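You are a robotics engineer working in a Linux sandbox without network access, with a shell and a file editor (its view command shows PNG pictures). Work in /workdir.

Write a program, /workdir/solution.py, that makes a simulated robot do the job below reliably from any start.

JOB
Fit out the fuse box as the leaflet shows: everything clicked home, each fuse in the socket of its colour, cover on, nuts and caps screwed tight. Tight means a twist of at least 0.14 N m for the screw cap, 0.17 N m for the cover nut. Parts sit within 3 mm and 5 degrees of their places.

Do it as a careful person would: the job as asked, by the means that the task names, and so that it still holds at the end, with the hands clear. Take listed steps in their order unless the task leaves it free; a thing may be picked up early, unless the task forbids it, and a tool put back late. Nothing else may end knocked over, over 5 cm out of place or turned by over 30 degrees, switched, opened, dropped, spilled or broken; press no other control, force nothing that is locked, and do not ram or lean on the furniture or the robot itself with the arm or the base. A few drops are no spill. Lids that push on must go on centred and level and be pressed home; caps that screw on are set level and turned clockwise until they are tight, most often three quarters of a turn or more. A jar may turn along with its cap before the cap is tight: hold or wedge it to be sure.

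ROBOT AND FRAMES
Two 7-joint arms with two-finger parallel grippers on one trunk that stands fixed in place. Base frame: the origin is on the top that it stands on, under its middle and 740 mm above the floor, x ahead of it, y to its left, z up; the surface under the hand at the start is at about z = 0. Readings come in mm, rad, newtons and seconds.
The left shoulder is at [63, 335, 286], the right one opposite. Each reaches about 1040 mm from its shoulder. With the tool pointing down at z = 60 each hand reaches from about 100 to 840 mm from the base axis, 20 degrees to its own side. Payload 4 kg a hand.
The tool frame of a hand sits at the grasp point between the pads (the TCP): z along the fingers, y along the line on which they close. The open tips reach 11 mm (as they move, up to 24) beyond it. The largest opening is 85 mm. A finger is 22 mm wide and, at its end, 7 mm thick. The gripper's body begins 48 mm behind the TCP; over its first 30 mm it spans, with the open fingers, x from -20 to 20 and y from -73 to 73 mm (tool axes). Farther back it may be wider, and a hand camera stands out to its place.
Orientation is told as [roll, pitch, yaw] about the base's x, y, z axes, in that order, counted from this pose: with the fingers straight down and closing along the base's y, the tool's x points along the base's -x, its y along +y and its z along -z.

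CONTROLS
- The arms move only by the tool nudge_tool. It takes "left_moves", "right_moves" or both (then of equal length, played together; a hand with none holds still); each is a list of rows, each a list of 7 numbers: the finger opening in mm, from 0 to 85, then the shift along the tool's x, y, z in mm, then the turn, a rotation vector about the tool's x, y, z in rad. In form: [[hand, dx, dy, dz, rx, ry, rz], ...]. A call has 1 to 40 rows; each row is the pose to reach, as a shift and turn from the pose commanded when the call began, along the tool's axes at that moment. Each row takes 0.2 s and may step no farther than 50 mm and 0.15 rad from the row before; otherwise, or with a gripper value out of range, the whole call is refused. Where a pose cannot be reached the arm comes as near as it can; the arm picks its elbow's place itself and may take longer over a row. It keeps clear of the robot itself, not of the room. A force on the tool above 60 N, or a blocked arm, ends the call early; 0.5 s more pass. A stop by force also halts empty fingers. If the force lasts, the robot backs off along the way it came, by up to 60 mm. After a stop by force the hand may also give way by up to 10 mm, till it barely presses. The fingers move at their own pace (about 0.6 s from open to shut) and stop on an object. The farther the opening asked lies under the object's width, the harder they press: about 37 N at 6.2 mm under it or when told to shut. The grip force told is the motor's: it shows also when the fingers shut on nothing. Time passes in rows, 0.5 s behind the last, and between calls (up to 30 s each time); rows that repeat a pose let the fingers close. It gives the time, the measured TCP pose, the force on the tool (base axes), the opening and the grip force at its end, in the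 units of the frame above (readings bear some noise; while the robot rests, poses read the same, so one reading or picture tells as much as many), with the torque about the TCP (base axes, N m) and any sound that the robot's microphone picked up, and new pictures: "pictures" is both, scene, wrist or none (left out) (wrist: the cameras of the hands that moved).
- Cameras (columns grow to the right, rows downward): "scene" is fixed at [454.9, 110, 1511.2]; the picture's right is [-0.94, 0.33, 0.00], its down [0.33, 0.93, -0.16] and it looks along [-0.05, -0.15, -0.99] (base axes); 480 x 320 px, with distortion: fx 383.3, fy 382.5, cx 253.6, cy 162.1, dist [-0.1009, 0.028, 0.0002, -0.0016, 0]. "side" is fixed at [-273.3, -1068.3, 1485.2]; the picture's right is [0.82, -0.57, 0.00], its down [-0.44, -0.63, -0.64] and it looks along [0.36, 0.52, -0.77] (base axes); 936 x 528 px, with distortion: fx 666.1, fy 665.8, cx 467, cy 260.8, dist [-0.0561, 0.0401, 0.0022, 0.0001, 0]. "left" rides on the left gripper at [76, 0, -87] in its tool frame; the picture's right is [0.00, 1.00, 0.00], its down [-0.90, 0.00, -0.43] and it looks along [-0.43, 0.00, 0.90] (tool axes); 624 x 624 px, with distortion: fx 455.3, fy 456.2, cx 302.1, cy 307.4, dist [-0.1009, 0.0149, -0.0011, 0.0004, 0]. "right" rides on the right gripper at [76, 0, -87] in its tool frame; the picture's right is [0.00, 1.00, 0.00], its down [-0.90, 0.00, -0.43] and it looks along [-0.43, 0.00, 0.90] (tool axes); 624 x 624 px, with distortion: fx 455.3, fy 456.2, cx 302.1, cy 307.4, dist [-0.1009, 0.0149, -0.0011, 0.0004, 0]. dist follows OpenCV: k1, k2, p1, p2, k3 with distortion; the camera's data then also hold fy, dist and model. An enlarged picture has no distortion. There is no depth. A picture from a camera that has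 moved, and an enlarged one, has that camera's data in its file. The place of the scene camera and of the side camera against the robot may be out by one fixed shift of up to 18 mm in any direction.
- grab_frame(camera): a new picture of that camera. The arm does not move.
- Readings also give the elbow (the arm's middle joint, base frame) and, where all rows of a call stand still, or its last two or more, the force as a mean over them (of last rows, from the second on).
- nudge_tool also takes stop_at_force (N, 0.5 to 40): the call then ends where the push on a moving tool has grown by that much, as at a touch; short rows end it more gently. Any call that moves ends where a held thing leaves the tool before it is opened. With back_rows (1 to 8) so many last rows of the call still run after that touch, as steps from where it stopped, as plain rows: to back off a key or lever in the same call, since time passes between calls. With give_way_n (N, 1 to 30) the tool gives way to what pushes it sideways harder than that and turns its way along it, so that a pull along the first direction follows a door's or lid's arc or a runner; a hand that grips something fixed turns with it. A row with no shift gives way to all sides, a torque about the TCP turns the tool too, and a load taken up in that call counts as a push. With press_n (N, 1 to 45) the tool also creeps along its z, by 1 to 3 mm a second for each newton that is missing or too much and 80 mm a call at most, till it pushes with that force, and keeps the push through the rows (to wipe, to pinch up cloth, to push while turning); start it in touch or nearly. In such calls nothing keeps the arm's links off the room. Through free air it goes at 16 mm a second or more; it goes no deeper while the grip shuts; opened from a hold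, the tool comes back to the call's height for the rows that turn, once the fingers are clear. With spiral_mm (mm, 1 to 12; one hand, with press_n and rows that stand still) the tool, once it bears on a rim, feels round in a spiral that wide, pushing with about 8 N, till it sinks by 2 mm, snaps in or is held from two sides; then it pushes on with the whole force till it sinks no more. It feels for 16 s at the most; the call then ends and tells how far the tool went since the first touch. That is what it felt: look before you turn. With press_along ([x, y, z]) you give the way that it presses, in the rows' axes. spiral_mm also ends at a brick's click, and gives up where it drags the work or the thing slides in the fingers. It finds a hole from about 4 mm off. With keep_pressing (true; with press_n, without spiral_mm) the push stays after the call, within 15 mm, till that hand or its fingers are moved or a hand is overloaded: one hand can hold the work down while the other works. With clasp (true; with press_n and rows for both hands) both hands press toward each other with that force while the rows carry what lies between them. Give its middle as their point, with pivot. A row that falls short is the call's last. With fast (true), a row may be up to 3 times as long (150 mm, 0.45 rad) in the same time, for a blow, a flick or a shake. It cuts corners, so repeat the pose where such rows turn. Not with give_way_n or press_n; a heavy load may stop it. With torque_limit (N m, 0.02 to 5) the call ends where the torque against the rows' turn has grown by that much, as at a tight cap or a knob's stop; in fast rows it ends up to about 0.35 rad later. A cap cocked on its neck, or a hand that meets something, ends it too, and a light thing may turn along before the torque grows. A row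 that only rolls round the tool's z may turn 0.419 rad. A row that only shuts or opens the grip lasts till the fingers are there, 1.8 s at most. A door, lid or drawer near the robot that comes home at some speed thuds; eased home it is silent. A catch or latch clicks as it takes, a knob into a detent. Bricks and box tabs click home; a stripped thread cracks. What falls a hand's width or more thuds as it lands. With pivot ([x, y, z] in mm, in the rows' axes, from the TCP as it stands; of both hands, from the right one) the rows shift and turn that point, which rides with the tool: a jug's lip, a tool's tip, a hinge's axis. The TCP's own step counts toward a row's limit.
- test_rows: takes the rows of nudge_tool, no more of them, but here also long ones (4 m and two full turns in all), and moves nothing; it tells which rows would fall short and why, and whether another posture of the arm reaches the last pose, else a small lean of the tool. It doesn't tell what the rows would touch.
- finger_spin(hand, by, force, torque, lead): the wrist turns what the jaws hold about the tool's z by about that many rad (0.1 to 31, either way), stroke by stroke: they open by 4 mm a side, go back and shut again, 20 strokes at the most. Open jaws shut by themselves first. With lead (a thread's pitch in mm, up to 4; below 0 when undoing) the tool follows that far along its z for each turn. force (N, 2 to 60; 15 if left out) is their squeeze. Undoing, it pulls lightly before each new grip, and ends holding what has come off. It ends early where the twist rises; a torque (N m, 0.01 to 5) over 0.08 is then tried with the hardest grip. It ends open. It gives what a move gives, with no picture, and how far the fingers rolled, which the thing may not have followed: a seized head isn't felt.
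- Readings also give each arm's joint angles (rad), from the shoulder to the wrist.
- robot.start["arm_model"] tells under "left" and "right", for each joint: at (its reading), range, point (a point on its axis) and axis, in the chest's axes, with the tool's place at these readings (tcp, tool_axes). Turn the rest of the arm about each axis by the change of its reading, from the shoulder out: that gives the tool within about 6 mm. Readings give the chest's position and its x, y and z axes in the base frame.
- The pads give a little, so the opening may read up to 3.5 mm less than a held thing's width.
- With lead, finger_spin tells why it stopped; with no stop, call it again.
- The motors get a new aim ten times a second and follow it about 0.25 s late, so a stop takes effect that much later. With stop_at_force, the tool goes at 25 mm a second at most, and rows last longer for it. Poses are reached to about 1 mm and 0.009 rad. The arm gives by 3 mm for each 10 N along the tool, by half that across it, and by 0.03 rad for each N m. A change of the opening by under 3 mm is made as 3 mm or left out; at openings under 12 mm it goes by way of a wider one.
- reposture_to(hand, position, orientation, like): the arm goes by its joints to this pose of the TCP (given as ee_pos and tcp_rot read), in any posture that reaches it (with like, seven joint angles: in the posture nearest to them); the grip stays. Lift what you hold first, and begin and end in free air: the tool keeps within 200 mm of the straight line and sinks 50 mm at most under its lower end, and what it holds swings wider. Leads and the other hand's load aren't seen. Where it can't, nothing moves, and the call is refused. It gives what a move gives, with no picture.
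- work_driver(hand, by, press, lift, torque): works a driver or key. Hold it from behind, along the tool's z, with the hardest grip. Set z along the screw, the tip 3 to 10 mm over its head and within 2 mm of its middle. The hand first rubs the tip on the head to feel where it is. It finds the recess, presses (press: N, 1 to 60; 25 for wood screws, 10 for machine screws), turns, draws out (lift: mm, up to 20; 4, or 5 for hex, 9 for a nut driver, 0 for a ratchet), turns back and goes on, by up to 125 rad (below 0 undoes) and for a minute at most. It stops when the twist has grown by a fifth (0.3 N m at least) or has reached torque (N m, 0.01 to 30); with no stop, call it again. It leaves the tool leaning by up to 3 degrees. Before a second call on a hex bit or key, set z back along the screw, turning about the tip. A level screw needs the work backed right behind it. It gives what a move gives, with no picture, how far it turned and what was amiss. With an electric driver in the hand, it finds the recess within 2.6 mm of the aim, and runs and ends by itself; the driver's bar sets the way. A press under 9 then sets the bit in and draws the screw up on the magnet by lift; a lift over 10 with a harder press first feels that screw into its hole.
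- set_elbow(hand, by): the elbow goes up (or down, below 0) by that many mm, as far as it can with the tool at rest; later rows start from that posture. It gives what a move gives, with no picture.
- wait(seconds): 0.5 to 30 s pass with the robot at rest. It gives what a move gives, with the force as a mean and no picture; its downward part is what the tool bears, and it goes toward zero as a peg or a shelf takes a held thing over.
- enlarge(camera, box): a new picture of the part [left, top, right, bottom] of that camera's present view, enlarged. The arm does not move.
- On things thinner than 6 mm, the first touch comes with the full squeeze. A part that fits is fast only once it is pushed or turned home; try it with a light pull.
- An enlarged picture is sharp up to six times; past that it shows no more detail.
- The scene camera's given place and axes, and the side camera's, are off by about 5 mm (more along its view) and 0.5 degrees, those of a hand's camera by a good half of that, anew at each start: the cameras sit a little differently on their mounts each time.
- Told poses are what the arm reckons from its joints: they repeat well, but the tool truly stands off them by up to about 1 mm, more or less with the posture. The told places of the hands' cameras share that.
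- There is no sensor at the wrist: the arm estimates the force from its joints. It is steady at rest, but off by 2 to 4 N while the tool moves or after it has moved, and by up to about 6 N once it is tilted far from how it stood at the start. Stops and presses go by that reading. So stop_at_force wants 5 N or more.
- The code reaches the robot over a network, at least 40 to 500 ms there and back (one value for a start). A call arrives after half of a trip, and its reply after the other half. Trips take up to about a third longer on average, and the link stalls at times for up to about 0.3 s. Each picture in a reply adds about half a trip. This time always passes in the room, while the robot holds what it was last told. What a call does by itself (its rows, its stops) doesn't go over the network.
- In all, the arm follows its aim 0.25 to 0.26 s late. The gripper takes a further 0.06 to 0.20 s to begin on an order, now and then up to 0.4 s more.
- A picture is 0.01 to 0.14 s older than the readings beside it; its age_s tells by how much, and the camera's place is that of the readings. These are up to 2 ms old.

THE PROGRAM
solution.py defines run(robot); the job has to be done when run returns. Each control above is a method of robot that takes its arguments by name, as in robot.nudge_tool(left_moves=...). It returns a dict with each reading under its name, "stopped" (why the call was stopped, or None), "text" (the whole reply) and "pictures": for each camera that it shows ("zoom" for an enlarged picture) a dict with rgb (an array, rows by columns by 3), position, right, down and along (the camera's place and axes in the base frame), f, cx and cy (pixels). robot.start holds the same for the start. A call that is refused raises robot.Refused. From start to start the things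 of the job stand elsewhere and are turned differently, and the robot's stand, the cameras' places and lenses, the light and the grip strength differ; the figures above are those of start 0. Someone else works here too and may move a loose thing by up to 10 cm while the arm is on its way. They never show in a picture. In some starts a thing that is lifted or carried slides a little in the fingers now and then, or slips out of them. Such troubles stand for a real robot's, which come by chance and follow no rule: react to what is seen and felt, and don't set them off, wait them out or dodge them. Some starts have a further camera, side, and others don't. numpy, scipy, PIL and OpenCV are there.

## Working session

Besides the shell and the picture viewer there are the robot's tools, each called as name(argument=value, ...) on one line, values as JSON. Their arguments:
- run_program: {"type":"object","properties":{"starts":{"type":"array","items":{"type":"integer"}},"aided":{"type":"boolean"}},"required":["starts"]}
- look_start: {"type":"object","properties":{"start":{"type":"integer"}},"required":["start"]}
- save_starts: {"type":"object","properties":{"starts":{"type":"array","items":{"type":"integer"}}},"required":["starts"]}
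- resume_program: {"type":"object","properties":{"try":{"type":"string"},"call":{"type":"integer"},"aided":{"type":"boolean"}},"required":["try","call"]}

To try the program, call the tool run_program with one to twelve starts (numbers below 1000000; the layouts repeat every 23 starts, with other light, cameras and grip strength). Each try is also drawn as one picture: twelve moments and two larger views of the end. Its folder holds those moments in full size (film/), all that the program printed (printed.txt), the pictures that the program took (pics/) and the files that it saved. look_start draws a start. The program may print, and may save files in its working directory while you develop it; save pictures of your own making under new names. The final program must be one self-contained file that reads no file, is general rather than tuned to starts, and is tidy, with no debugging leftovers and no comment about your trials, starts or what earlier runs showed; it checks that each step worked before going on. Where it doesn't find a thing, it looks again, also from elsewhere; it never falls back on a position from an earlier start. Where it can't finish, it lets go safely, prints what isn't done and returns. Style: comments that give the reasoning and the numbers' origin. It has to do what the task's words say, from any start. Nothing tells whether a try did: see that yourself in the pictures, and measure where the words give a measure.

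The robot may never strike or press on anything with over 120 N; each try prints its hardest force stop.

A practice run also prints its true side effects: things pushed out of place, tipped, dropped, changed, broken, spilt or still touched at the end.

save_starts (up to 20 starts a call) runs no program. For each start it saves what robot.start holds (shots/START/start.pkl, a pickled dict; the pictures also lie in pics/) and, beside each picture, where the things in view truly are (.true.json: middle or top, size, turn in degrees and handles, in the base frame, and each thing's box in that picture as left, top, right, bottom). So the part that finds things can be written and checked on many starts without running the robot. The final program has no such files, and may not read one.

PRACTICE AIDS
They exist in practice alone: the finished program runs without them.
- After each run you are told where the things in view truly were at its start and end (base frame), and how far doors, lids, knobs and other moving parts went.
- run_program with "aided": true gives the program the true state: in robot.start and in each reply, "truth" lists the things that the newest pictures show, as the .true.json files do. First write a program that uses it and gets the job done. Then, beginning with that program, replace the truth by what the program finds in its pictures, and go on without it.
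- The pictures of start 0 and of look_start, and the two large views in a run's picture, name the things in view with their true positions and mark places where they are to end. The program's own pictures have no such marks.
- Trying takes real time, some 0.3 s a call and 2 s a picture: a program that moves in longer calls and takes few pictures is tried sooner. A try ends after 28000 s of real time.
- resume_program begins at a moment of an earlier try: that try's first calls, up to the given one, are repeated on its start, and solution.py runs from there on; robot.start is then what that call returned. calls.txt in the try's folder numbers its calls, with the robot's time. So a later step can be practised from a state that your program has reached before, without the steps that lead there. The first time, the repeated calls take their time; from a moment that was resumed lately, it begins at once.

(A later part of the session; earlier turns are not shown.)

```bash
cd /workdir; cat src/e_chain.py src/f_room.py src/g_arm.py
```

```text
# ---------------------------------------------------------------------------- kinematics

SWIVELS = np.radians(np.arange(-90, 91, 10))  # the elbow's places round the shoulder-wrist line
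LIMIT_MARGIN = 0.06  # rad kept from each joint's end, for the robot's own small corrections
WRIST_BEND = 0.12  # rad kept from a straight wrist, where the joints beside it turn wildly


class Chain:
    """One arm's kinematics, from the model that the robot gives at the start."""

    def __init__(self, start, hand):
        model = start["arm_model"][hand]
        # Undo the angles at which the model is given: the arm then stands straight up, with
        # the joints' axes along z and y by turns.
        T, points, axes = pose(start["chest position"]), [], []
        for point, axis, angle in zip(np.array(model["point"]), unit(np.array(model["axis"])), model["at"]):
            points.append(placed(T, point))
            axes.append(T[:3, :3] @ axis)
            T = T @ twisted(np.eye(4), point, 0, -angle * axis)
        self.points = np.array(points + [placed(T, model["tcp"])])
        self.axis = np.abs(axes).argmax(1)
        self.sign = np.sign(np.array(axes)[range(7), self.axis])
        self.tool_axes = np.round(T[:3, :3] @ np.transpose(model["tool_axes"]))
        self.limits = np.array(model["range"])
        self.shoulder = np.r_[self.points[0, :2], self.points[1, 2]]
        self.upper_arm, self.forearm, self.hand = np.diff(self.points[1::2, 2])

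    def frames(self, q):
        """For postures q (count x 7): the joints' points and axes, and the tool's poses."""
        R, points, axes = np.tile(np.eye(3), (len(q), 1, 1)), [np.tile(self.points[0], (len(q), 1))], []
        for i in range(7):
            axes.append(R[:, :, self.axis[i]] * self.sign[i])
            R = R @ turn(self.axis[i], q[:, i] * self.sign[i])
            points.append(points[i] + R @ (self.points[i + 1] - self.points[i]))
        return np.stack(points[:7], 1), np.stack(axes, 1), pose(points[7], R @ self.tool_axes)

    def tool(self, q):
        return self.frames(np.atleast_2d(q))[2].reshape(np.shape(q)[:-1] + (4, 4))

    def margin(self, q):
        return np.minimum(q - self.limits[:, 0], self.limits[:, 1] - q).min(-1)

    def postures(self, T):
        """Rough postures that give the tool the pose T, and how awkward each is (in seconds,
        so that it can be weighed against travel).  The links' small offsets are left out."""
        line = T[:3, 3] - self.hand * T[:3, 2] - self.shoulder
        distance, u = length(line), unit(line)
        bend = (distance ** 2 - self.upper_arm ** 2 - self.forearm ** 2) / (2 * self.upper_arm * self.forearm)
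        if abs(bend) > 1:
            return np.zeros((0, 7)), np.zeros(0)
        elbow = np.full(len(SWIVELS), np.arccos(bend))
        top = unit(UP - u[2] * u)
        out = np.cos(SWIVELS)[:, None] * top + np.sin(SWIVELS)[:, None] * np.cross(u, top)
        along = (self.upper_arm + self.forearm * bend) / distance
        z, y = along * u + np.sqrt(1 - along ** 2) * out, np.cross(out, u)
        upper = np.stack([np.cross(y, z), y, z], 2)
        wrist = np.swapaxes(upper @ turn(1, elbow), 1, 2) @ T[:3, :3] @ self.tool_axes.T

        def angles(R, side):  # about z, y and z again; there are two solutions
            return np.c_[np.arctan2(side * R[:, 1, 2], side * R[:, 0, 2]),
                         side * np.arccos(np.clip(R[:, 2, 2], -1, 1)),
                         np.arctan2(side * R[:, 2, 1], -side * R[:, 2, 0])]

        q = np.vstack([np.c_[angles(upper, a), elbow, angles(wrist, b)]
                       for a in (1, -1) for b in (1, -1)]) * self.sign
        margin = self.margin(q)
        # The robot is most at ease with its elbow up and its joints well within their ranges.
        awkward = 8 * np.abs(np.tile(SWIVELS, 4)) + 40 * np.maximum(0.3 - margin, 0) + 6 * (np.abs(q[:, 2]) > 1.6)
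        return q[margin > 0], awkward[margin > 0]

    def follow(self, q, poses):
        """The exact postures near q for each of poses, or None if one is out of reach."""
        q = np.tile(q, (len(poses), 1))
        for _ in range(6):
            points, axes, T = self.frames(q)
            # 300 mm count as much as 1 rad.
            error = np.c_[(poses - T)[:, :3, 3] / 300,
                          Rotation.from_matrix(poses[:, :3, :3] @ np.swapaxes(T[:, :3, :3], 1, 2)).as_rotvec()]
            J = np.concatenate([np.cross(axes, T[:, None, :3, 3] - points) / 300, axes], 2)
            q += (J @ np.linalg.solve(np.swapaxes(J, 1, 2) @ J + 1e-3 * np.eye(6), error[..., None]))[..., 0]
        return q if length(error).max() < 0.003 and self.margin(q).min() > LIMIT_MARGIN else None

    def balls(self, q, carried):
        """For postures q: the column, the upper arm, the forearm and what the tool carries
        (balls in its frame), each as balls.  The radii take in the joints' housings."""
        points, _, T = self.frames(q)

        def link(a, b, count, radius):
            centres = np.linspace(a, b, count, axis=1)
            return np.concatenate([centres, np.full(centres.shape[:2] + (1,), radius)], 2)

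        foot = np.tile(self.shoulder * [1, 1, 0], (len(q), 1))
        return (link(foot, points[:, 1], 9, 50), link(points[:, 1], points[:, 3], 10, 58),
                link(points[:, 3], points[:, 5], 8, 52), balls_at(T, carried))


def balls_at(T, balls):
    centres = placed(T, balls[:, :3])
    return np.concatenate([centres, np.broadcast_to(balls[:, 3:], centres.shape[:-1] + (1,))], -1)


def travel_time(q, to):
    """Seconds that reposture_to takes, as timed."""
    return 0.7 + 2.9 * np.abs(to - q).max(-1)


# ------------------------------------------------------------------------------ the room

# The robot's camera mast between the arms, as balls: foot, bracket, leaning pole and head.
MAST = np.array([(0, 0, z, 50) for z in (5, 40)]
                + [(x, y, 97, 26) for x in range(-110, 66, 25) for y in (-12, 12)]
                + [(-23 - 0.237 * z, 0, 110 + z, 26) for z in range(0, 650, 25)]
                + [(-135, 0, 830, 80)], float)
BENCH_TOP = Thing(Body([block(3000, 3000, (-100, 0))]), np.eye(4))
# Routes keep 15 mm over this, and so over any loose part that isn't where it is believed to be.
CLUTTER = Thing(BENCH_TOP.shape, pose(70 * UP))

# The bench's free top in the box's frame; the box is screwed to it.  Beyond it lie a wall at
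# the left and at the back, and another job's things at the right.
BENCH_X, BENCH_Y = (-605, 800), (-432, 405)


def furniture(box):
    """The fixed things round the box, measured from pictures and made 10 mm or so larger."""
    leaflet = pose((0, 172, 0), turn(0, -0.515))  # it leans back; the block takes in its stand
    return [Thing(BOX, box),
            Thing(Body([block((201, 384), (50, 98), (0, 33))]), box),  # the empty fuse rack
            Thing(Body([block(222, (0, 60), (0, 355))]), box @ leaflet),
            Thing(Body([block(222, (200, BENCH_Y[1]), (0, 8))]), box),
            Thing(Body([block(60, (290, BENCH_Y[1]), (0, 200))]), box),
            Thing(Body([block((-900, BENCH_X[0]), 1500, (0, 2000))]), box),
            Thing(Body([block(1500, (BENCH_Y[1], 700), (0, 2000))]), box),
            Thing(Body([block((BENCH_X[1], 1500), BENCH_Y, (0, 350))]), box)]


# Till the box is found, the arms keep over the leaflet's height and clear of the walls as
# they would be if the robot stood as near to them as the bench allows.
UNKNOWN_ROOM = [Thing(Body([solid]), np.eye(4)) for solid in (
    block((250, 1500), 1500, (0, 320)), block((630, 1500), 1500, (0, 2000)),
    block(1500, (420, 1500), (0, 2000)))]


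def gap(balls, things, spheres, enough=30.0):
    """The least distance of each set of balls (... x count x 4) from things and from spheres
    (other balls); larger distances than enough are told as enough."""
    centres, radii = balls[..., :3], balls[..., 3]
    reach = radii.max() + enough
    low, high = centres.reshape(-1, 3).min(0) - reach, centres.reshape(-1, 3).max(0) + reach

    def near(centre, radius):
        return length(centre - np.clip(centre, low, high)) < radius

    least = np.full(radii.shape, enough)
    for thing in things:
        if near(thing.centre, thing.shape.radius):
            least = np.minimum(least, thing.distance(centres, radii + enough) - radii)
    for sphere in spheres[near(spheres[:, :3], spheres[:, 3])]:
        least = np.minimum(least, length(centres - sphere[:3]) - radii - sphere[3])
    return least.min(-1)


def gap_between(balls, others):
    """The least distance between two sets of balls (count x ... x 4), for each count."""
    a, b = balls[:, :, None], others[:, None]
    return (length(a[..., :3] - b[..., :3]) - a[..., 3] - b[..., 3]).min((1, 2))


def in_sight(eye, points, balls):
    """Whether the lines from eye to points pass all balls."""
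    rays = unit(points - eye)
    along = rays @ (balls[:, :3] - eye).T
    passes = length(balls[:, :3] - eye) ** 2 - along ** 2 > balls[:, 3] ** 2
    return (passes | (along < 0) | (along > length(points - eye)[:, None])).all(1)


# ------------------------------------------------------------------------------- the arms

class Trouble(Exception):
    """A step did not work as planned; it can be tried again."""


GIVE = 0.5  # mm that the commanded pose runs ahead for each newton pressed along the tool


class Arm:
    """One arm with its gripper and camera: its commands, and what it last read."""

    def __init__(self, robot, hand):
        self.robot, self.hand = robot, hand
        self.chain, self.camera = Chain(robot.start, hand), Camera()
        self.opening = WIDEST  # as commanded
        self.part = None  # the part in the fingers,
        self.held = None  # its pose in the tool's frame,
        self.held_width = None  # and the opening at which they stopped on it
        self.box = None  # the box's pose as this arm reckons it
        self.heard = []
        self._read(robot.start)
        self.aim = self.T  # rows count from the commanded pose, which readings only come near
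        self.adrift = False  # if the commanded pose is only roughly known, as after a push
        self.camera_pose = inverse(self.T) @ camera_pose(robot.start["pictures"][hand])

    def _read(self, reply):
        def reading(name):
            return reply[f"{self.hand}_{name}"]

        self.T = pose(reading("ee_pos"), Rotation.from_euler("xyz", reading("tcp_rot")).as_matrix() @ TOOL_DOWN)
        self.q, self.width = np.array(reading("joint angles")), reading("opening")
        self.force = np.array(reading("force"))
        self.stopped = reply.get("stopped")
        self.heard.append(str(reply.get("heard")))

    def _check(self, reply):
        """Read a move's reply, and notice if the part has left the fingers."""
        self._read(reply)
        if self.part is None:
            return
        if abs(self.width - self.held_width) > 3 or "left the tool" in (self.stopped or ""):
            part, self.part = self.part, None
            part.doubted = True
            self.lose_aim()
            raise Trouble(f"the {part.kind} slipped out of the fingers")
        self.part.T = self.T @ self.held

    def carried(self):
        """The hand and its load, as balls in the tool's frame."""
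        balls = hand_balls(self.width)
        return balls if self.part is None else np.vstack([balls, balls_at(self.held, self.part.kind.balls)])

    def balls(self):
        return np.hstack(self.chain.balls(self.q[None], self.carried()))[0]

    def go(self, q):
        """Move by the joints to a posture."""
        if self.part and q[5] * self.q[5] < 0:
            # With a load the robot only takes its wrist through the straight in a short move.
            straight = self.q + (q - self.q) * self.q[5] / (self.q[5] - q[5])
            for bend in np.sign([self.q[5], q[5]]) * WRIST_BEND:
                self._reposture(np.r_[straight[:5], bend, straight[6]])
        self._reposture(q)

    def _reposture(self, q):
        T = self.chain.tool(q)
        angles = Rotation.from_matrix(T[:3, :3] @ TOOL_DOWN).as_euler("xyz")
        reply = self.robot.reposture_to(hand=self.hand, position=T[:3, 3].tolist(),
                                        orientation=angles.tolist(), like=q.tolist())
        self.adrift = False
        self._check(reply)
        self._arrive(T)

    def move(self, T, opening=None, step=30, touch=None):
        """Move the tool straight to the pose T, by step mm a row.  With touch, stop where it
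        meets that force, and tell whether it did."""
        way = inverse(self.aim) @ T
        way = np.r_[way[:3, 3], Rotation.from_matrix(way[:3, :3]).as_rotvec()]
        count = int(min(40, max(length(way[:3]) / step, length(way[3:]) / 0.1) + 1))
        self._nudge(np.linspace(way / count, way, count), opening, **{"stop_at_force": touch} if touch else {})
        if touch and "force on the tool changed" in (self.stopped or ""):
            self.lose_aim()
            return True
        self._arrive(T)
        return False

    def _arrive(self, T):
        # Neither a pose out of reach nor a mild bump stops a call, so the readings have to tell.
        slack = 6 if self.adrift else 1
        if self.stopped or length((self.T - T)[:3, 3]) > 3 * slack or angle_between(self.T, T) > 0.04 * slack:
            self.lose_aim()
            raise Trouble(f"the {self.hand} hand fell short of its aim ({self.stopped})")
        self.aim, self.adrift = self.T if self.adrift else T, False

    def lose_aim(self):
        """Reckon the commanded pose anew: it lies as far beyond the measured one as the arm
        has given.  The next move through free air will show it exactly."""
        push = -self.force @ self.T[:3, 2]
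        self.aim, self.adrift = self.T @ pose(GIVE * push * (push > 8) * UP), True

    def _nudge(self, rows, opening=None, **options):
        self.opening = self.opening if opening is None else opening
        moves = [[float(self.opening), *row] for row in rows.tolist()]
        self._check(self.robot.nudge_tool(**{self.hand + "_moves": moves}, **options))

    def press(self, force, seconds=1.0, **options):
        """Push along the tool with a force."""
        self._nudge(np.zeros((round(seconds / 0.2), 6)), press_n=force, **options)
        self.lose_aim()

    def fingers(self, opening):
        self._nudge(np.zeros((1, 6)), opening)
        if self.stopped:
            self.lose_aim()

    def grasp(self, part, width):
        self.fingers(0)
        # The pads' give takes up to 3.5 mm off the reading.
        if not -4 < self.width - width < 2:
            part.doubted = True
            raise Trouble(f"the fingers shut to {self.width} mm on a {part.kind} of {width} mm")
        # Shutting on it has brought the part to the middle between the pads and in line with them.
        self.part, self.held_width = part, self.width

    def release(self, opening):
        self.part = None
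        self.fingers(opening)

    def spin(self, angle, torque, lead):
        """Screw what is between the fingers in by an angle at most, and end with them open.
        Returns the angle rolled and whether the torque was reached."""
        self.part = None
        reply = self.robot.finger_spin(hand=self.hand, by=angle, force=15, torque=torque, lead=lead)
        self._read(reply)
        self.opening = self.width
        self.lose_aim()
        log("   spin", {k: v for k, v in reply.items() if not k.startswith(("left_", "right_", "chest", "text", "pict", "truth"))})  # dev
        return reply["fingers rolled"], "rose to the torque" in (self.stopped or "")

    def picture(self, rest_of_robot=None):
        """A new picture, with the hand masked out; or the whole robot, if its other balls are given."""
        picture = self.robot.grab_frame(camera=self.hand)["pictures"][self.hand]
        # The camera's told place lies up to 2 mm off that of the tool that carries it, in a
        # direction that doesn't turn with the hand.  It is the tool's place that counts.
        picture = {**picture, "position": placed(self.T, self.camera_pose[:3, 3])}
        links = self.chain.balls(self.q[None], hand_balls(self.width))
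        in_front = links[3][0] if rest_of_robot is None else np.vstack([rest_of_robot, *np.hstack(links)])
        return View(picture, self.camera, in_front)
```

```bash
cd /workdir; cat src/h_plan.py
```

```text
# ------------------------------------------------------------------------------ planning

# Out of the way: the arm stands nearly straight up over its own foot.
PARKED = np.array([0, -0.05, 0, 0.55, 0, 0.6, 0])
ARM_MARGIN = [0, 0, 0, 20]  # the robot stops short when one arm comes within 13 mm of the other
BACK = 110.0  # a part this far ahead of its grip is in the middle of the hand camera's picture
LIFT = 110.0  # lifted this far, a part passes over the tallest things (96 mm)
HAND_CHANGE = 12.0  # seconds that it takes to park one arm and bring out the other
ONE_MORE_PICK = 35.0  # seconds, with an allowance for what may go wrong in it

# Places on the bench, 20 mm apart, as far as the arms reach.
CELLS = np.array(list(itertools.product(range(-260, 861, 20), range(-1060, 861, 20), [0])), float)


TAKE, LEAVE, FIT = range(3)  # what a visit is for


class Visit:
    """How an arm comes to a part that stands at a pose, to take it or to leave it there.

    free and laden are the tool's ways out from there, with open fingers and with the part;
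    q, q_free and q_laden are the postures there and at their outer ends.
    """

    def __init__(self, arm, grip, at, opening, lifts):
        self.arm, self.grip, self.at, self.opening = arm, grip, at, opening
        self.T = at @ grip.T
        back = self.T @ pose((0, 0, -BACK))
        self.free = [back] if back[2, 3] > 125 else [back, raised(back, 150 - back[2, 3])]
        self.laden = [raised(self.T, LIFT)] if lifts else self.free
        self.q = self.q_free = self.q_laden = None
        self.cost = None


def usable(tools):
    """Whether tool poses lean by 60 degrees at most, with the fingers closing on the level."""
    return (tools[..., 2, 2] < -0.48) & (np.abs(tools[..., 2, 1]) < 0.3)


def lean_cost(tools):
    """Leaning costs room and sureness; like all costs here it is reckoned in seconds."""
    return 8 * np.arccos(-tools[..., 2, 2].clip(-1, 1)) ** 2


class Planner:
    """Knows what stands where, and finds grips, postures and routes that keep clear of it."""

    def __init__(self, arms):
        self.arms, self.in_use = arms, None
        self.box, self.furniture, self.parts = None, UNKNOWN_ROOM, []
        self.chance = np.random.default_rng(0)
        # The rest of the robot while an arm works: the mast and the other arm, parked.
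        self.spheres = {self.other(arm): np.vstack(
            [MAST, np.hstack(arm.chain.balls(PARKED[None], hand_balls(WIDEST)))[0] + ARM_MARGIN]) for arm in arms}
        self.shunned = []  # arms with postures that have been tried without success

    def things(self, but=None):
        """The things whose places are known."""
        return self.furniture + [part for part in self.parts if part is not but and not part.doubted]

    def other(self, arm):
        return self.arms[arm is self.arms[0]]

    def on_bench(self, points, margin=0):
        x, y, _ = placed(inverse(self.box), points).T
        return ((x > BENCH_X[0] + margin) & (x < BENCH_X[1] - margin)
                & (y > BENCH_Y[0] + margin) & (y < BENCH_Y[1] - margin))

    @staticmethod
    def link_gap(links, things, spheres):
        """How far the arm's links keep from things, and its hand from the arm.  The elbow is
        the robot's to place, so the forearm is made 10 mm thicker for its wandering."""
        column, upper_arm, forearm, hand = links
        return np.minimum(gap(np.hstack([upper_arm, forearm + [0, 0, 0, 10]]), things, spheres),
                          gap_between(hand, np.hstack([column, upper_arm[:, :6]])) - 10)

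    def room_at(self, arm, q, spheres):
        """For postures q, the clearance of the whole arm and its load: from the known things
        in one row, and from the clutter in another."""
        links, things = arm.chain.balls(q, arm.carried()), self.things(but=arm.part)
        return np.array([np.minimum(gap(links[3], things + [BENCH_TOP], spheres), self.link_gap(links, things, spheres)),
                         gap(links[3], [CLUTTER], MAST)])

    def posture(self, arm, T):
        """The handiest posture for a pose in free air, or None."""
        postures, awkward = arm.chain.postures(T)
        for i in np.argsort(awkward + travel_time(arm.q, postures))[:6]:
            q = arm.chain.follow(postures[i], T[None])
            if q is not None and self.room_at(arm, q, self.spheres[arm]).min() > 20:
                return q[0]
        return None

    def route(self, arm, goal, refused):
        """Postures by which the arm gets to the goal posture, the first not among refused; or None.

        reposture_to moves all joints evenly, and wants the tool within 200 mm of the straight
        line and at most 50 mm under its lower end.  This is a search for the quickest such
        legs, through raised and random postures, each leg checked when it comes up.
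        """
        chain, spheres = arm.chain, np.vstack([MAST, self.other(arm).balls() + ARM_MARGIN])

        def passable(a, b):
            q = np.linspace(a, b, int(np.abs(b - a).max() / 0.03) + 3)
            tcp = chain.tool(q)[:, :3, 3]
            way = unit(tcp[-1] - tcp[0] + 1e-6)
            nearest = tcp[0] + np.outer(np.clip((tcp - tcp[0]) @ way, 0, length(tcp[-1] - tcp[0])), way)
            if length(tcp - nearest).max() > 170 or tcp[:, 2].min() < min(tcp[0, 2], tcp[-1, 2]) - 30:
                return False
            room = self.room_at(arm, q, spheres)
            # Near an end that has less than 15 mm of room, that has to do.
            needed = np.min([np.full(room.shape, 15.0)]
                            + [room[:, [i]] - 3 + 0.1 * length(tcp - tcp[i]) for i, end in ((0, a), (-1, b))
                               if end is arm.q or end is goal], 0)
            return (room > needed).all()

        ends = np.array([arm.q, goal])
        lifted = [chain.follow(q, raised(chain.tool(q), np.array([height]))) for q in ends for height in (70, 160, 280)]
        # Joints 2, 4 and 6 straighten the arm upward, where it can swing round freely.
        line = np.linspace(*ends, 5)
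        upward = (PARKED - line) * [0, 1, 0, 1, 0, 1, 0]
        vias = np.vstack([line[1:-1], *(q for q in lifted if q is not None),
                          *(line + share * upward for share in (0.25, 0.5, 1)),
                          np.repeat(line + 0.2 * upward, 12, 0) + self.chance.normal(0, 0.3, (60, 7))])
        vias = vias[(chain.margin(vias) > 0.1) & (np.abs(vias[:, 5]) > WRIST_BEND)
                    & (self.room_at(arm, vias, spheres).min(0) > 20)]
        stops, reached = [arm.q, goal, *vias], set()
        # A load is carried low, so that it comes to no harm if it falls.
        tolls = 0.01 * chain.tool(np.array(stops))[:, 2, 3] * (arm.part is not None)
        queue = [(0.0, 0.0, [0])]
        while queue:
            _, time, path = heapq.heappop(queue)
            here = stops[path[-1]]
            if path[-1] in reached or len(path) > 1 and not passable(stops[path[-2]], here):
                continue
            if len(path) == 2 and any(np.array_equal(here, q) for q in refused):
                continue
            if here is goal:
                return [stops[i] for i in path[1:]]
            reached.add(path[-1])
            for i, q in enumerate(stops):
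                if i not in reached:
                    then = time + travel_time(here, q) + tolls[i]
                    heapq.heappush(queue, (then + (q is not goal) * travel_time(q, goal), then, path + [i]))
        return None

    def visit(self, arm, part, grip, poses, coming_from, purpose, tolls=0):
        """The best visit to the part in this grip, standing at one of poses; or None.
        Its cost takes in the pose's toll, and the way from a posture if one is given."""
        tools, tolls = poses @ grip.T, tolls + np.zeros(len(poses))
        poses, tools, tolls = (a[usable(tools) & (tolls < np.inf)] for a in (poses, tools, tolls))
        if len(poses) == 0:
            return None
        things, spheres = self.things(but=part), self.spheres[arm]

        def room(balls, offsets):
            if purpose == FIT:  # there the tips are meant to come close to the part's seat
                balls = balls[balls[:, 3] > 4]
            return gap(balls_at(offsets, balls), things, spheres, 10.0).min(0)

        steps = np.array([0, 8, 18, 30, 45, 65, 85, BACK])
        backing = tools @ pose(np.outer(-steps, UP))[:, None]
        shut = hand_balls(grip.width, padding=3)
        lifts = room(shut, raised(tools, steps[:, None] * LIFT / BACK)) > 1.5
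        # 8 mm a side round the part if there is room, else 4.
        openings = np.minimum(grip.width + np.array([16, 8]), WIDEST)
        rooms = np.array([room(hand_balls(o, padding=3), backing) for o in openings])
        narrow = rooms[1] > rooms[0] + 2
        clear = np.minimum(rooms[narrow.astype(int), range(len(tools))], room(shut, tools[None]))
        clear = np.where(gap(balls_at(tools, shut), [BENCH_TOP], MAST) > 0.3, clear, 0)
        costs = tolls + lean_cost(tools) + 1.5 * np.maximum(8 - clear, 0) + 2 * narrow + 4 * ~lifts
        if purpose == TAKE:
            # The camera has to see the whole part, and judges its place badly from the side.
            corners = part.shape.centre + 0.3 * CUBE * (part.shape.high - part.shape.low)
            lines = np.linspace(placed(inverse(grip.T), corners), arm.camera_pose[:3, 3] - BACK * UP, 12)
            costs += 15 * (room(np.c_[lines.reshape(-1, 3), np.full(96, 4)], tools[None]) <= 0)
            steep = -(tools @ arm.camera_pose)[:, 2, 2]
            costs += 15 * np.maximum(0.7 - steep, 0)
            clear = clear * (steep > 0.5)

        options = []
        for i in np.flatnonzero(clear > 1.5):
            postures, awkward = arm.chain.postures(tools[i])
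            total = costs[i] + awkward
            if coming_from is not None:
                flips = (purpose != TAKE) & (postures[:, 5] * coming_from[5] < 0)
                total += travel_time(coming_from, postures) + 6 * flips
            for shunning, q in self.shunned:
                total += 15 * (shunning is arm) * (np.abs(postures - q).max(1) < 0.5)
            options += [(total[j], i, postures[j]) for j in np.argsort(total)[:3]]
        for cost, i, q in sorted(options, key=lambda option: option[0])[:16]:
            visit = Visit(arm, grip, poses[i], openings[int(narrow[i])], lifts[i])
            q = arm.chain.follow(q, np.array([visit.T, visit.free[0], visit.free[-1], visit.laden[-1]]))
            if (q is not None and (q[:, 5] * np.sign(q[0, 5])).min() > WRIST_BEND
                    and self.link_gap(arm.chain.balls(q, shut), things, spheres).min() > 12):
                visit.q, _, visit.q_free, visit.q_laden = q
                visit.cost = cost
                return visit
        return None

    def free_spots(self, part, near):
        """Places on the bench with room for a part and the fingers, each with its cost for
        being cramped or out of the way; the handiest first."""
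        cells = CELLS[self.on_bench(CELLS, 90)]
        feet = np.array([[*arm.chain.shoulder[:2], 10, 100] for arm in self.arms])
        radius = length(part.shape.high[:2] - part.shape.centre[:2])
        room = gap(np.c_[cells + 5 * UP, np.full(len(cells), radius)][:, None],
                   self.things(but=part), np.vstack([MAST, feet]), 90.0)
        # An arm moves most freely at about 450 mm from its foot.
        ease = np.min([np.abs(length(cells[:, :2] - foot[:2]) - 450) for foot in feet], 0)
        costs = (length(cells - part.centre) + length(cells - near) + 3 * ease) / 150 + (90 - room) / 8
        spots = []
        for i in np.argsort(costs):
            if room[i] > 25 and len(spots) < 25 and all(length(cells[i] - spot) > 80 for spot, _ in spots):
                spots.append((cells[i], costs[i]))
        return spots

    def plan(self, part, goal):
        """The next pick and place for a part, and whether that takes it to its goal; or None.

        A part goes into the box upright, held from straight above.  If it can't be taken like
        that where it is, it is first stood on a free spot; and if it can't be taken for that
        either, it is laid down another way round.  So it is home after up to two more moves."""
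        kind, spots = part.kind, self.free_spots(part, goal[:3, 3])
        stands = [(pose(spot, turn(2, circle(12))) @ rest, toll) for rest in kind.rests for spot, toll in spots]

        def leave(arm, grip, moves, coming_from=None, least=np.inf):
            """The best visit that leaves the part so many moves from home, their cost included."""
            if moves == 0:
                return self.visit(arm, part, grip, kind.equivalents(goal), coming_from, FIT) if grip.fits else None
            best, later = None, min(remaining(a, g, moves - 1) for a in self.arms for g in kind.grips)
            for i, (poses, toll) in enumerate(stands[:len(spots)] if moves == 1 else stands):
                visit = (toll + later + lean_cost(poses[0] @ grip.T) < least
                         and self.visit(arm, part, grip, poses, coming_from, LEAVE))
                if visit and toll + later + visit.cost < least:
                    after = np.min([onward(a, i, moves - 1) + HAND_CHANGE * (a is not arm) for a in self.arms], 0)
                    visit = self.visit(arm, part, grip, poses, coming_from, LEAVE, toll + after)
                    if visit and visit.cost < least:
                        best, least = visit, visit.cost
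            return best

        @functools.cache
        def remaining(arm, grip, moves):
            visit = leave(arm, grip, moves)
            return visit.cost if visit else np.inf

        @functools.cache
        def onward(arm, stand, moves):
            """What it costs for an arm to go on from each of a stand's poses."""
            poses = stands[stand][0]
            costs = np.full(1 if kind.is_round and abs(poses[0, 2, 2]) > 0.9 else len(poses), np.inf)
            for grip in sorted(kind.grips, key=lambda grip: remaining(arm, grip, moves)):
                for i in np.flatnonzero(costs > remaining(arm, grip, moves) + 3):
                    pick = self.visit(arm, part, grip, kind.equivalents(poses[i]), None, TAKE)
                    if pick:
                        costs[i] = min(costs[i], pick.cost + remaining(arm, grip, moves))
            return np.resize(costs, len(poses))

        def cost(pick):
            return pick.cost + HAND_CHANGE * (pick.arm is not self.in_use)

        picks = sorted(filter(None, (self.visit(arm, part, grip, kind.equivalents(part.T), arm.q, TAKE)
                                     for arm in self.arms for grip in kind.grips)), key=cost)
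        best, least = None, np.inf
        for moves, pick in itertools.product(range(3), picks):
            before = cost(pick) + moves * ONE_MORE_PICK
            place = before < least and leave(pick.arm, pick.grip, moves, pick.q_laden, least - before)
            if place and before + place.cost < least:
                best, least = (pick, place, moves == 0), before + place.cost
        return best
```

```bash
cd /workdir; cat src/i_job.py
```

```text
# -------------------------------------------------------------------------------- the job

LOOKING_DOWN = np.diag([1.0, -1.0, -1.0])  # a camera's axes
SURVEY_HEIGHT = 530.0  # from here a picture spans 700 mm and the smallest part 18 pixels
ATTEMPTS = 8  # picks for one part, counting those that stand it up


class Job(Planner):
    def __init__(self, robot):
        super().__init__([Arm(robot, hand) for hand in HANDS])
        self.robot = robot
        self.lookouts = [lookout for arm in self.arms for lookout in self.lookouts_of(arm)]
        self.socket_colours = None
        self.visiting = None  # the visit under way

    # .................................................................... getting about

    def travel(self, arm, goal):
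        if arm is not self.in_use:
            self.park()
            self.in_use = arm
        refused = []
        for _ in range(5):
            route = self.route(arm, goal, refused)
            if route is None:
                if arm.T[2, 3] < 300:  # from higher up there are more ways
                    arm.move(raised(arm.aim, 50))
                continue
            try:
                for q in route:
                    arm.go(q)
                return
            except self.robot.Refused as refusal:
                log("   refused:", refusal)  # dev
                refused.append(q)
        raise Trouble(f"the {arm.hand} arm finds no clear way")

    def park(self):
        arm = self.in_use
        if arm and np.abs(arm.q - PARKED)[:6].max() > 0.05:
            self.travel(arm, np.r_[PARKED[:6], arm.q[6].clip(-2, 2)])
        self.in_use = None

    def picture(self, arm):
        return arm.picture(np.vstack([MAST, self.other(arm).balls()]))

    # .................................................................. finding things

    def lookouts_of(self, arm):
        """Poses from which the arm's camera looks straight down, each with a rough posture
        and the cells that the robot doesn't hide from there."""
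        for azimuth, radius, roll in itertools.product(circle(12), (170, 330, 500), circle(6)):
            eye = arm.chain.shoulder * [1, 1, 0] + turn(2, azimuth) @ [radius, 0, SURVEY_HEIGHT]
            camera = pose(eye, turn(2, azimuth + roll) @ LOOKING_DOWN)
            T = camera @ inverse(arm.camera_pose)
            postures, awkward = arm.chain.postures(T)
            if len(postures) and awkward.min() < 5:
                q = postures[awkward.argmin()]
                local = placed(inverse(camera), CELLS)
                shown = (np.abs(local[:, :2]) < 0.58 * local[:, 2:]).all(1)  # the picture less its rim
                balls = np.vstack([self.spheres[arm], *np.hstack(arm.chain.balls(q[None], hand_balls(WIDEST)))])
                shown[shown] = in_sight(eye, CELLS[shown], balls + [0, 0, 0, 4])
                yield arm, T, q, shown

    def tour(self, odds, count):
        """Pictures from on high, each from where the most is to be gained for the time.
        odds tells for each cell how likely the thing sought is there."""
        lookouts = list(self.lookouts)
        while count and lookouts:
            known = [] if self.box is None else self.things()
            odds = odds * (gap(np.c_[CELLS + 3 * UP, 0 * odds][:, None], known, MAST) > 0)
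            worth = [odds[shown].sum() / (4 + travel_time(arm.q, q) + HAND_CHANGE * (arm is not self.in_use))
                     for arm, _, q, shown in lookouts]
            arm, T, _, shown = lookouts.pop(np.argmax(worth))
            q = self.posture(arm, T)
            if q is None:
                continue
            try:
                self.travel(arm, q)
            except Trouble:
                continue
            if arm.opening < WIDEST:
                arm.fingers(WIDEST)
            view = self.picture(arm)
            yield view
            count -= 1
            # Bare wood settles a cell.  Anything else that no known thing explains calls for
            # another look, though less so each time.
            index, inside = view.lookup(view.project(CELLS))
            open_ = inside & ~view.taken_by(known and self.things())[index]
            bare = cv2.erode(view.wood.astype(np.uint8), np.ones((11, 11), np.uint8))[index] > 0
            odds = odds * np.select([open_ & bare, open_, shown], [0.003, 0.7, 0.6], 1)

    def missing(self):
        found = [part.kind for part in self.parts if not part.doubted]
        return [kind for kind in KINDS if found.count(kind) < kind.count]

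    def notice(self, view, least=GOOD):
        """Bring the list of loose parts up to date with a picture."""
        loose = [part for part in self.parts if not part.installed]
        for part in loose:
            if not part.doubted and view.shows_bare(part): log("   bare", part.kind, part.centre.round())  # dev
            part.doubted |= view.shows_bare(part)
        # A half-hidden part may have been taken for a smaller one of its colour, so all that
        # have the colour of a missing kind are matched anew, and the larger match prevails.
        colours = {kind.colour for kind in self.missing()}
        known = [t for t in self.things() if t not in loose or t.kind.colour not in colours]
        kinds = [kind for kind in KINDS if kind.colour in colours]
        for part in find_parts(view, kinds, known, self.on_bench, least):
            rivals = [p for p in self.parts if p.overlaps(part)]
            if all(p.doubted or p.weight < part.weight for p in rivals):
                self.parts = [p for p in self.parts if p not in rivals] + [part]
                if not any(p.kind is part.kind and not p.doubted for p in rivals): log("   found", part.kind, part.centre.round(), "up %.1f quality %.2f" % (part.T[2, 2], part.quality), [p.kind.name for p in rivals])  # dev
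        missing = self.missing()
        self.parts = [p for p in self.parts if not p.doubted or p.kind in missing]

    def search(self, enough, count):
        """Look round the bench till enough() holds: first where parts were lost, within the
        100 mm that someone may have moved them, and then outward from the box."""
        odds = np.exp(-(length(CELLS - self.box[:3, 3]) / 550) ** 4)
        for part in self.parts:
            if part.doubted:
                odds = odds + 300 * np.exp(-(length((CELLS - part.centre)[:, :2]) / 120) ** 2)
        for i, view in enumerate(self.tour(odds * self.on_bench(CELLS), 0 if enough() else count)):
            # After a whole round, poorer matches have to do; the close look will sort them out.
            self.notice(view, GOOD if i < 9 else 0.35)
            if enough():
                break

    def calibrate(self, arm):
        """Learn how the camera truly sits on the hand, and where the box is.

        The box lies level on the bench, and has to come out at one place whichever way the
        hand is turned over it.  Returns the pictures."""
        postures = {roll: self.posture(arm, pose(self.box[:3, 3] + 340 * UP, turn(2, roll) @ LOOKING_DOWN)
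                                       @ inverse(arm.camera_pose)) for roll in circle(12)}
        rolls = [roll for roll, q in postures.items() if q is not None and abs(q[6]) < 2.4]
        views, sightings = [], []
        while rolls and len(views) < 3:
            roll = rolls.pop(np.argmin([travel_time(arm.q, postures[roll]) for roll in rolls]))
            try:
                self.travel(arm, postures[roll])
            except Trouble:
                continue
            view = self.picture(arm)
            T, support = fit_edges([view], BOX, self.box, LOOSE * [1, 1, 1, 0.1, 0.1, 0.1], 18)
            log("   box", round(np.degrees(roll)), (T @ inverse(self.box))[:3, :3].round(4)[[2, 0, 1], [1, 2, 0]], T[:3, 3].round(1), "support %.2f" % support)  # dev
            if support > GOOD:
                views.append(view)
                sightings.append(inverse(view.T) @ T)
                rolls = [other for other in rolls if np.cos(other - roll) < 0.1]  # a quarter turn away
        if len(views) < 2:
            raise Trouble(f"the {arm.hand} hand's camera doesn't make out the box")

        def unpack(x):
            return pose(x[:3], Rotation.from_rotvec(x[3:6]).as_matrix()), self.box @ pose([*x[6:8], 0], turn(2, x[8]))

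        def misfit(x):
            mount, box = unpack(x)
            errors = np.array([inverse(box) @ view.told @ mount @ seen for view, seen in zip(views, sightings)])
            # An arm's told pose is good to about 0.5 mm and 2 mrad, its camera's to 4 mm and 6 mrad.
            return np.r_[errors[:, :3, 3].ravel() / 0.5, Rotation.from_matrix(errors[:, :3, :3]).as_rotvec().ravel() / 0.002,
                         x[:3] / 4, x[3:6] / 0.006]

        fit = least_squares(misfit, np.zeros(9), x_scale="jac")
        arm.camera.mount, arm.box = unpack(fit.x)
        log("   mount", fit.x[:3].round(2), (fit.x[3:6] * 1000).round(1), "box", arm.box[:3, 3].round(1), fit.x[8].round(4), "misfit", fit.fun.round(1))  # dev
        return views

    def get_to_know(self):
        """Find the box, calibrate both cameras on it, read its labels and find the parts."""
        # The arms start side by side, and the one nearer to the middle may block the other.
        waiting = sorted(self.arms, key=lambda arm: -abs(arm.T[1, 3]))
        for self.in_use in waiting * 2:
            with contextlib.suppress(Trouble):
                self.park()
        for view in self.tour(np.exp(-(length(CELLS - [320, 0, 0]) / 200) ** 2), 8):
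            box = find_box(view)
            if box is not None:
                break
        else:
            raise Trouble("the fuse box can't be found")
        self.box = pose(box[:3, 3] * [1, 1, 0], turn(2, np.arctan2(box[1, 0], box[0, 0])))
        self.furniture, views = furniture(self.box), []
        for arm in (self.in_use, self.other(self.in_use)):
            views += self.calibrate(arm)
            self.box, self.furniture = arm.box, furniture(arm.box)
        self.socket_colours = read_labels(views, self.box)
        for view in views:
            self.notice(view)
        self.search(lambda: not self.missing(), 16)

    # .................................................................. taking a part

    def choose(self, kind):
        """A loose part of this kind, the nearest to the box; searched for if there is none."""
        def loose():
            return [p for p in self.parts if p.kind is kind and not p.doubted and not p.installed]

        # A lost part of any kind may be in the way, so it is looked for at once.
        self.search(lambda: not any(p.doubted for p in self.parts), 3)
        self.search(loose, 14)
        if not loose():
            raise Trouble(f"no {kind} is to be found")
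        return min(loose(), key=lambda p: length(p.centre - self.box[:3, 3]))

    def look_closely(self, arm, part):
        # The robot's outline is drawn generously, and would blot out a part that stands by its foot.
        view, others = arm.picture(), self.things(but=part)
        seen, _ = match_at(view, part.kind, part.centre, view.taken_by(others), others, 0.3)
        log("   close look", seen and ((seen.centre - part.centre).round(1), "up %.1f quality %.2f" % (seen.T[2, 2], seen.quality)))  # dev
        if seen is None or seen.quality < 0.35:
            part.doubted = True
            self.notice(self.picture(arm))
            raise Trouble(f"the {part.kind} isn't where it was")
        part.T = seen.T

    def come_to(self, part, goal):
        """Plan, and bring the hand to look at the part; again if what it sees upsets the plan."""
        for _ in range(4):
            plan = self.plan(part, goal)
            if plan is None:
                part.doubted = True  # it or its neighbours may have been misjudged
                raise Trouble(f"the {part.kind} can't be gripped where it is")
            pick, place, final = plan
            arm, self.visiting = pick.arm, pick
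            log("  plan", arm.hand, "final" if final else place.at[:3, 3].round(), "lean %.0f %.0f" % tuple(np.degrees(np.arccos(-v.T[2, 2].clip(-1, 1))) for v in (pick, place)), "opening", pick.opening, "cost %.1f %.1f" % (pick.cost, place.cost))  # dev
            self.travel(arm, pick.q_free)
            if len(pick.free) > 1 or arm.opening < WIDEST:
                arm.move(pick.free[0], WIDEST)
            self.look_closely(arm, part)
            poses = np.array([T for T in part.kind.equivalents(part.T) if angle_between(T, pick.at) < 0.2])
            pick = len(poses) and self.visit(arm, part, pick.grip, poses, arm.q, TAKE)
            if pick and length((pick.free[0] - arm.T)[:3, 3]) < 25:
                return pick, place, final
        raise Trouble(f"the {part.kind} looks different from each side")

    def take(self, part, pick):
        arm, grip, others = pick.arm, pick.grip, self.things(but=part)
        # A last look with the tips 8 mm short of the part, in case it has just been moved.
        depth = tip_reach(grip.width) - placed(inverse(grip.T), part.shape.skin)[:, 2].min() + 8
        arm.move(pick.T @ pose((0, 0, -depth)), pick.opening)
        view = arm.picture()
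        part.T, support = fit_edges([view], part.shape, pick.at, ON_BENCH * [0.1, 0.1, 1, 1, 1, 0.1], 12, others)
        score, judged, _ = colour_match(view, part.shape, part.T, view.taken_by([]))
        log("   last look", (part.T - pick.at)[:3, 3].round(1), "%.3f" % angle_between(part.T, pick.at), "support %.2f colour %.2f" % (support, score / max(judged, 1)))  # dev
        if score < 0.1 * judged or length((part.T - pick.at)[:3, 3]) > 4:
            part.doubted = True
            raise Trouble(f"the {part.kind} has been moved")
        T = part.T @ grip.T
        if arm.move(T, step=15, touch=8) and length((arm.T - T)[:3, 3]) > 1.5:
            part.doubted = True
            raise Trouble(f"the fingers met something on their way to the {part.kind}")
        arm.held = inverse(grip.T)
        arm.grasp(part, grip.width)
        for way in pick.laden:
            arm.move(way)

    # .................................................................. leaving a part

    def withdraw(self, place, T):
        """Open the fingers and take the hand back from the pose T along its own axis."""
        arm = place.arm
        if arm.part:
            arm.release(place.opening)
        arm.move(T @ pose((0, 0, -BACK)))
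        for way in place.free[1:]:
            arm.move(way)

    def put_down(self, place):
        arm, part = place.arm, place.arm.part
        self.travel(arm, place.q_laden)
        for way in place.laden[-2::-1]:
            arm.move(way)
        arm.move(raised(place.T, 8))
        # It may have slid in the fingers, so the bench is felt for.
        arm.move(raised(place.T, -6), step=3, touch=6)
        part.T = place.at
        self.withdraw(place, arm.T)

    def line_up(self, arm):
        """Measure the held part and the box in one picture, so that the arm's and the camera's
        errors drop out of the difference.  Corrects arm.held and returns the box's pose."""
        part, view, axes = arm.part, self.picture(arm), arm.T[:3, :3]
        expected = arm.T @ arm.held
        # Between the pads a part can slide along x and z and swing about y.  One picture is
        # weak on depth and swing, so these are left as they were unless they have clearly changed.
        loose, s1 = fit_edges([view], part.shape, expected, np.array([3, 1, 3, 0.01, 0.1, 0.01]), 24, axes=axes)
        tight, s2 = fit_edges([view], part.shape, expected, np.array([1, 1, 0.02, 0.001, 0.001, 0.005]), 9, axes=axes)
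        slid = length((loose - expected)[:3, 3]) > 4 or angle_between(loose, expected) > 0.06
        for name, T, s in (("loose", loose, s1), ("tight", tight, s2)):  # dev
            log("   held", name, (axes.T @ (placed(T, part.shape.centre) - placed(expected, part.shape.centre))).round(2), (axes.T @ Rotation.from_matrix(T[:3, :3] @ expected[:3, :3].T).as_rotvec() * 57.3).round(1), "support %.2f" % s)  # dev
        part.T = loose if slid and s1 > s2 else tight
        arm.held = inverse(arm.T) @ part.T
        if part.kind is COVER_KIND:  # it hides the box
            return arm.box
        box, support = fit_edges([view], BOX, arm.box, np.array([2, 2, 2, 0.001, 0.001, 0.003]), 10, self.parts)
        log("   box", (inverse(arm.box) @ box)[:3, 3].round(2), "support %.2f" % support)  # dev
        return box if support > 0.3 else arm.box

    def put_in(self, place):
        """Bring the held part to its place in the box and press or screw it home."""
        arm, part = place.arm, place.arm.part
        kind, goal = part.kind, inverse(self.box) @ place.at
        self.travel(arm, place.q_laden)
        for _ in range(3):
            arm.move(raised(arm.box @ goal @ inverse(arm.held), kind.hover - kind.seat))
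            home = self.line_up(arm) @ goal @ inverse(arm.held)
            if self.press_home(arm, kind, home):
                break
        else:
            raise Trouble(f"the {kind} doesn't go in")
        if kind.pitch and not SKIP_SCREWING:
            self.screw_tight(arm, part, home)
        part.T, part.installed = arm.box @ goal, True
        self.withdraw(place, arm.T)
        view = self.picture(arm)
        T, support = fit_edges([view], part.shape, part.T, LEVEL * [0.3, 0.3, 1, 1, 1, 1], 10, self.things(but=part))
        log("   check", (inverse(part.T) @ T)[:3, 3].round(1), "%.3f support %.2f" % (angle_between(T, part.T), support))  # dev

    def press_home(self, arm, kind, home):
        """Lower the held part and push it in; tells whether it went.  A screw part only has to
        enter.  home is the tool's pose with the part seated."""
        def foot():
            return kind.seat + arm.T[2, 3] - home[2, 3]

        arm.heard = []
        # The arm strays by up to 1 mm on its way down, which is made up for just over the rim.
        for height, step in ((kind.entered + 7, 6), (kind.seat - 4, 3)):
            arm.move(raised(home, foot() - kind.seat) @ inverse(arm.T) @ arm.aim)
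            if arm.move(raised(arm.aim, height - foot()), step=step, touch=6):
                break
        log("   touch %.1f" % foot(), (arm.T - home)[:2, 3].round(1), "grip", arm.held_width)  # dev
        if foot() > kind.entered:
            arm.press(kind.push, spiral_mm=3)
            log("   spiral %.1f" % foot(), (arm.T - home)[:2, 3].round(1), (arm.stopped or "")[30:70])  # dev
        for force in (kind.push, kind.push + 10) if kind.clicks else (kind.push,):
            if foot() < kind.entered and "snap" not in arm.heard:
                arm.press(force)
                log("   pressed %.1f" % foot(), (arm.T - home)[:2, 3].round(1), arm.force, set(arm.heard))  # dev
        if "snap" in arm.heard or foot() < kind.entered and not kind.clicks:
            return True
        # Take it out again, gently: if it resists, it is fast although no click was heard.
        arm.move(raised(arm.T, 0.5))
        return arm.move(raised(arm.aim, 12), step=3, touch=10) and foot() < kind.entered + 2

    def screw_tight(self, arm, part, home):
        kind, rolled = part.kind, 0
        # The thread is used up after so many rad; two more turns allow for finding its start.
        enough = 2 * np.pi * ((kind.entered - kind.seat) / kind.pitch + 2)
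        while rolled < enough:
            angle, tight = arm.spin(min(30, enough - rolled + 0.1), kind.torque, kind.pitch)
            rolled += abs(angle)
            log("   rolled %.1f, tool %.1f over home" % (rolled, arm.T[2, 3] - home[2, 3]))  # dev
            if tight:
                return
            if arm.stopped or abs(angle) < 0.1:
                break
        part.doubted = True
        raise Trouble(f"the {kind} doesn't tighten ({arm.stopped})")

    # ....................................................................... the steps

    def recover(self):
        """After trouble: leave a held part on the bench, and get the hand up into free air."""
        arm = self.in_use
        if arm is None:
            return
        if arm.part is None and arm.opening == 0:
            arm.fingers(min(arm.width + 10, WIDEST))
        # With a part it goes straight up, without one back the way it came; failing that, the other way.
        for up in (arm.part is not None, arm.part is None):
            if arm.T[2, 3] < 130:
                with contextlib.suppress(Trouble):
                    arm.move(raised(arm.T, 90) if up else arm.T @ pose((0, 0, -90)))
        if arm.part:
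            part, grip = arm.part, Grip(inverse(arm.held), arm.held_width, False)
            for rest, (spot, _) in itertools.product(part.kind.rests, self.free_spots(part, part.centre)):
                place = self.visit(arm, part, grip, pose(spot, turn(2, circle(24))) @ rest, arm.q, LEAVE)
                if place:
                    self.shunned.append((arm, place.q))
                    return self.put_down(place)
            raise Trouble(f"there is no room to put the {part.kind} down")

    def fit(self, kind, goal):
        """Get a part of this kind home at the goal pose; tells whether that worked."""
        self.shunned = []
        for _ in range(ATTEMPTS):
            part = self.visiting = None
            try:
                if self.in_use and self.in_use.part:
                    self.recover()
                part = self.choose(kind)
                pick, place, final = self.come_to(part, goal)
                self.take(part, pick)
                self.visiting = place
                if final:
                    self.put_in(place)
                else:
                    self.put_down(place)
            except (Trouble, self.robot.Refused) as trouble:
                print(f"{kind}: {trouble}")
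                try:
                    self.recover()
                except (Trouble, self.robot.Refused) as more:
                    print(f"{kind}: {more}")
            if part and part.installed:
                return True
            if self.visiting:  # so as not to go round in circles
                self.shunned.append((self.visiting.arm, self.visiting.q))
        return False

    def steps(self):
        """The leaflet's steps in their order: kinds of part with their places in the box."""
        places = ([(GROMMET_KIND, at) for at in GROMMET_AT]
                  + [(EARTH_BAR, (POCKET_X, RAIL_Y)), (NEUTRAL_BAR, (-POCKET_X, RAIL_Y))]
                  + [(kind, ((i - 1.5) * SLOT_PITCH, RAIL_Y)) for i, kind in enumerate(MODULES)]
                  + [(FUSES[colour], at) for colour, at in zip(self.socket_colours, SOCKET_AT)]
                  + [(COVER_KIND, (0, 0))]
                  + [(NUT_KIND, at) for at in STUD_AT] + [(CAP_KIND, at) for at in SOCKET_AT])
        return [(kind, self.box @ pose((*at, kind.seat))) for kind, at in places]


def run(robot):
    job = Job(robot)
    try:
        job.get_to_know()
        steps = job.steps()
        while steps and job.fit(*steps[0]):
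            steps.pop(0)
        if steps:
            print("Not done:", ", ".join(kind.name for kind, _ in steps))
        job.park()
    except (Trouble, robot.Refused) as trouble:
        print("Not done:", trouble)
```

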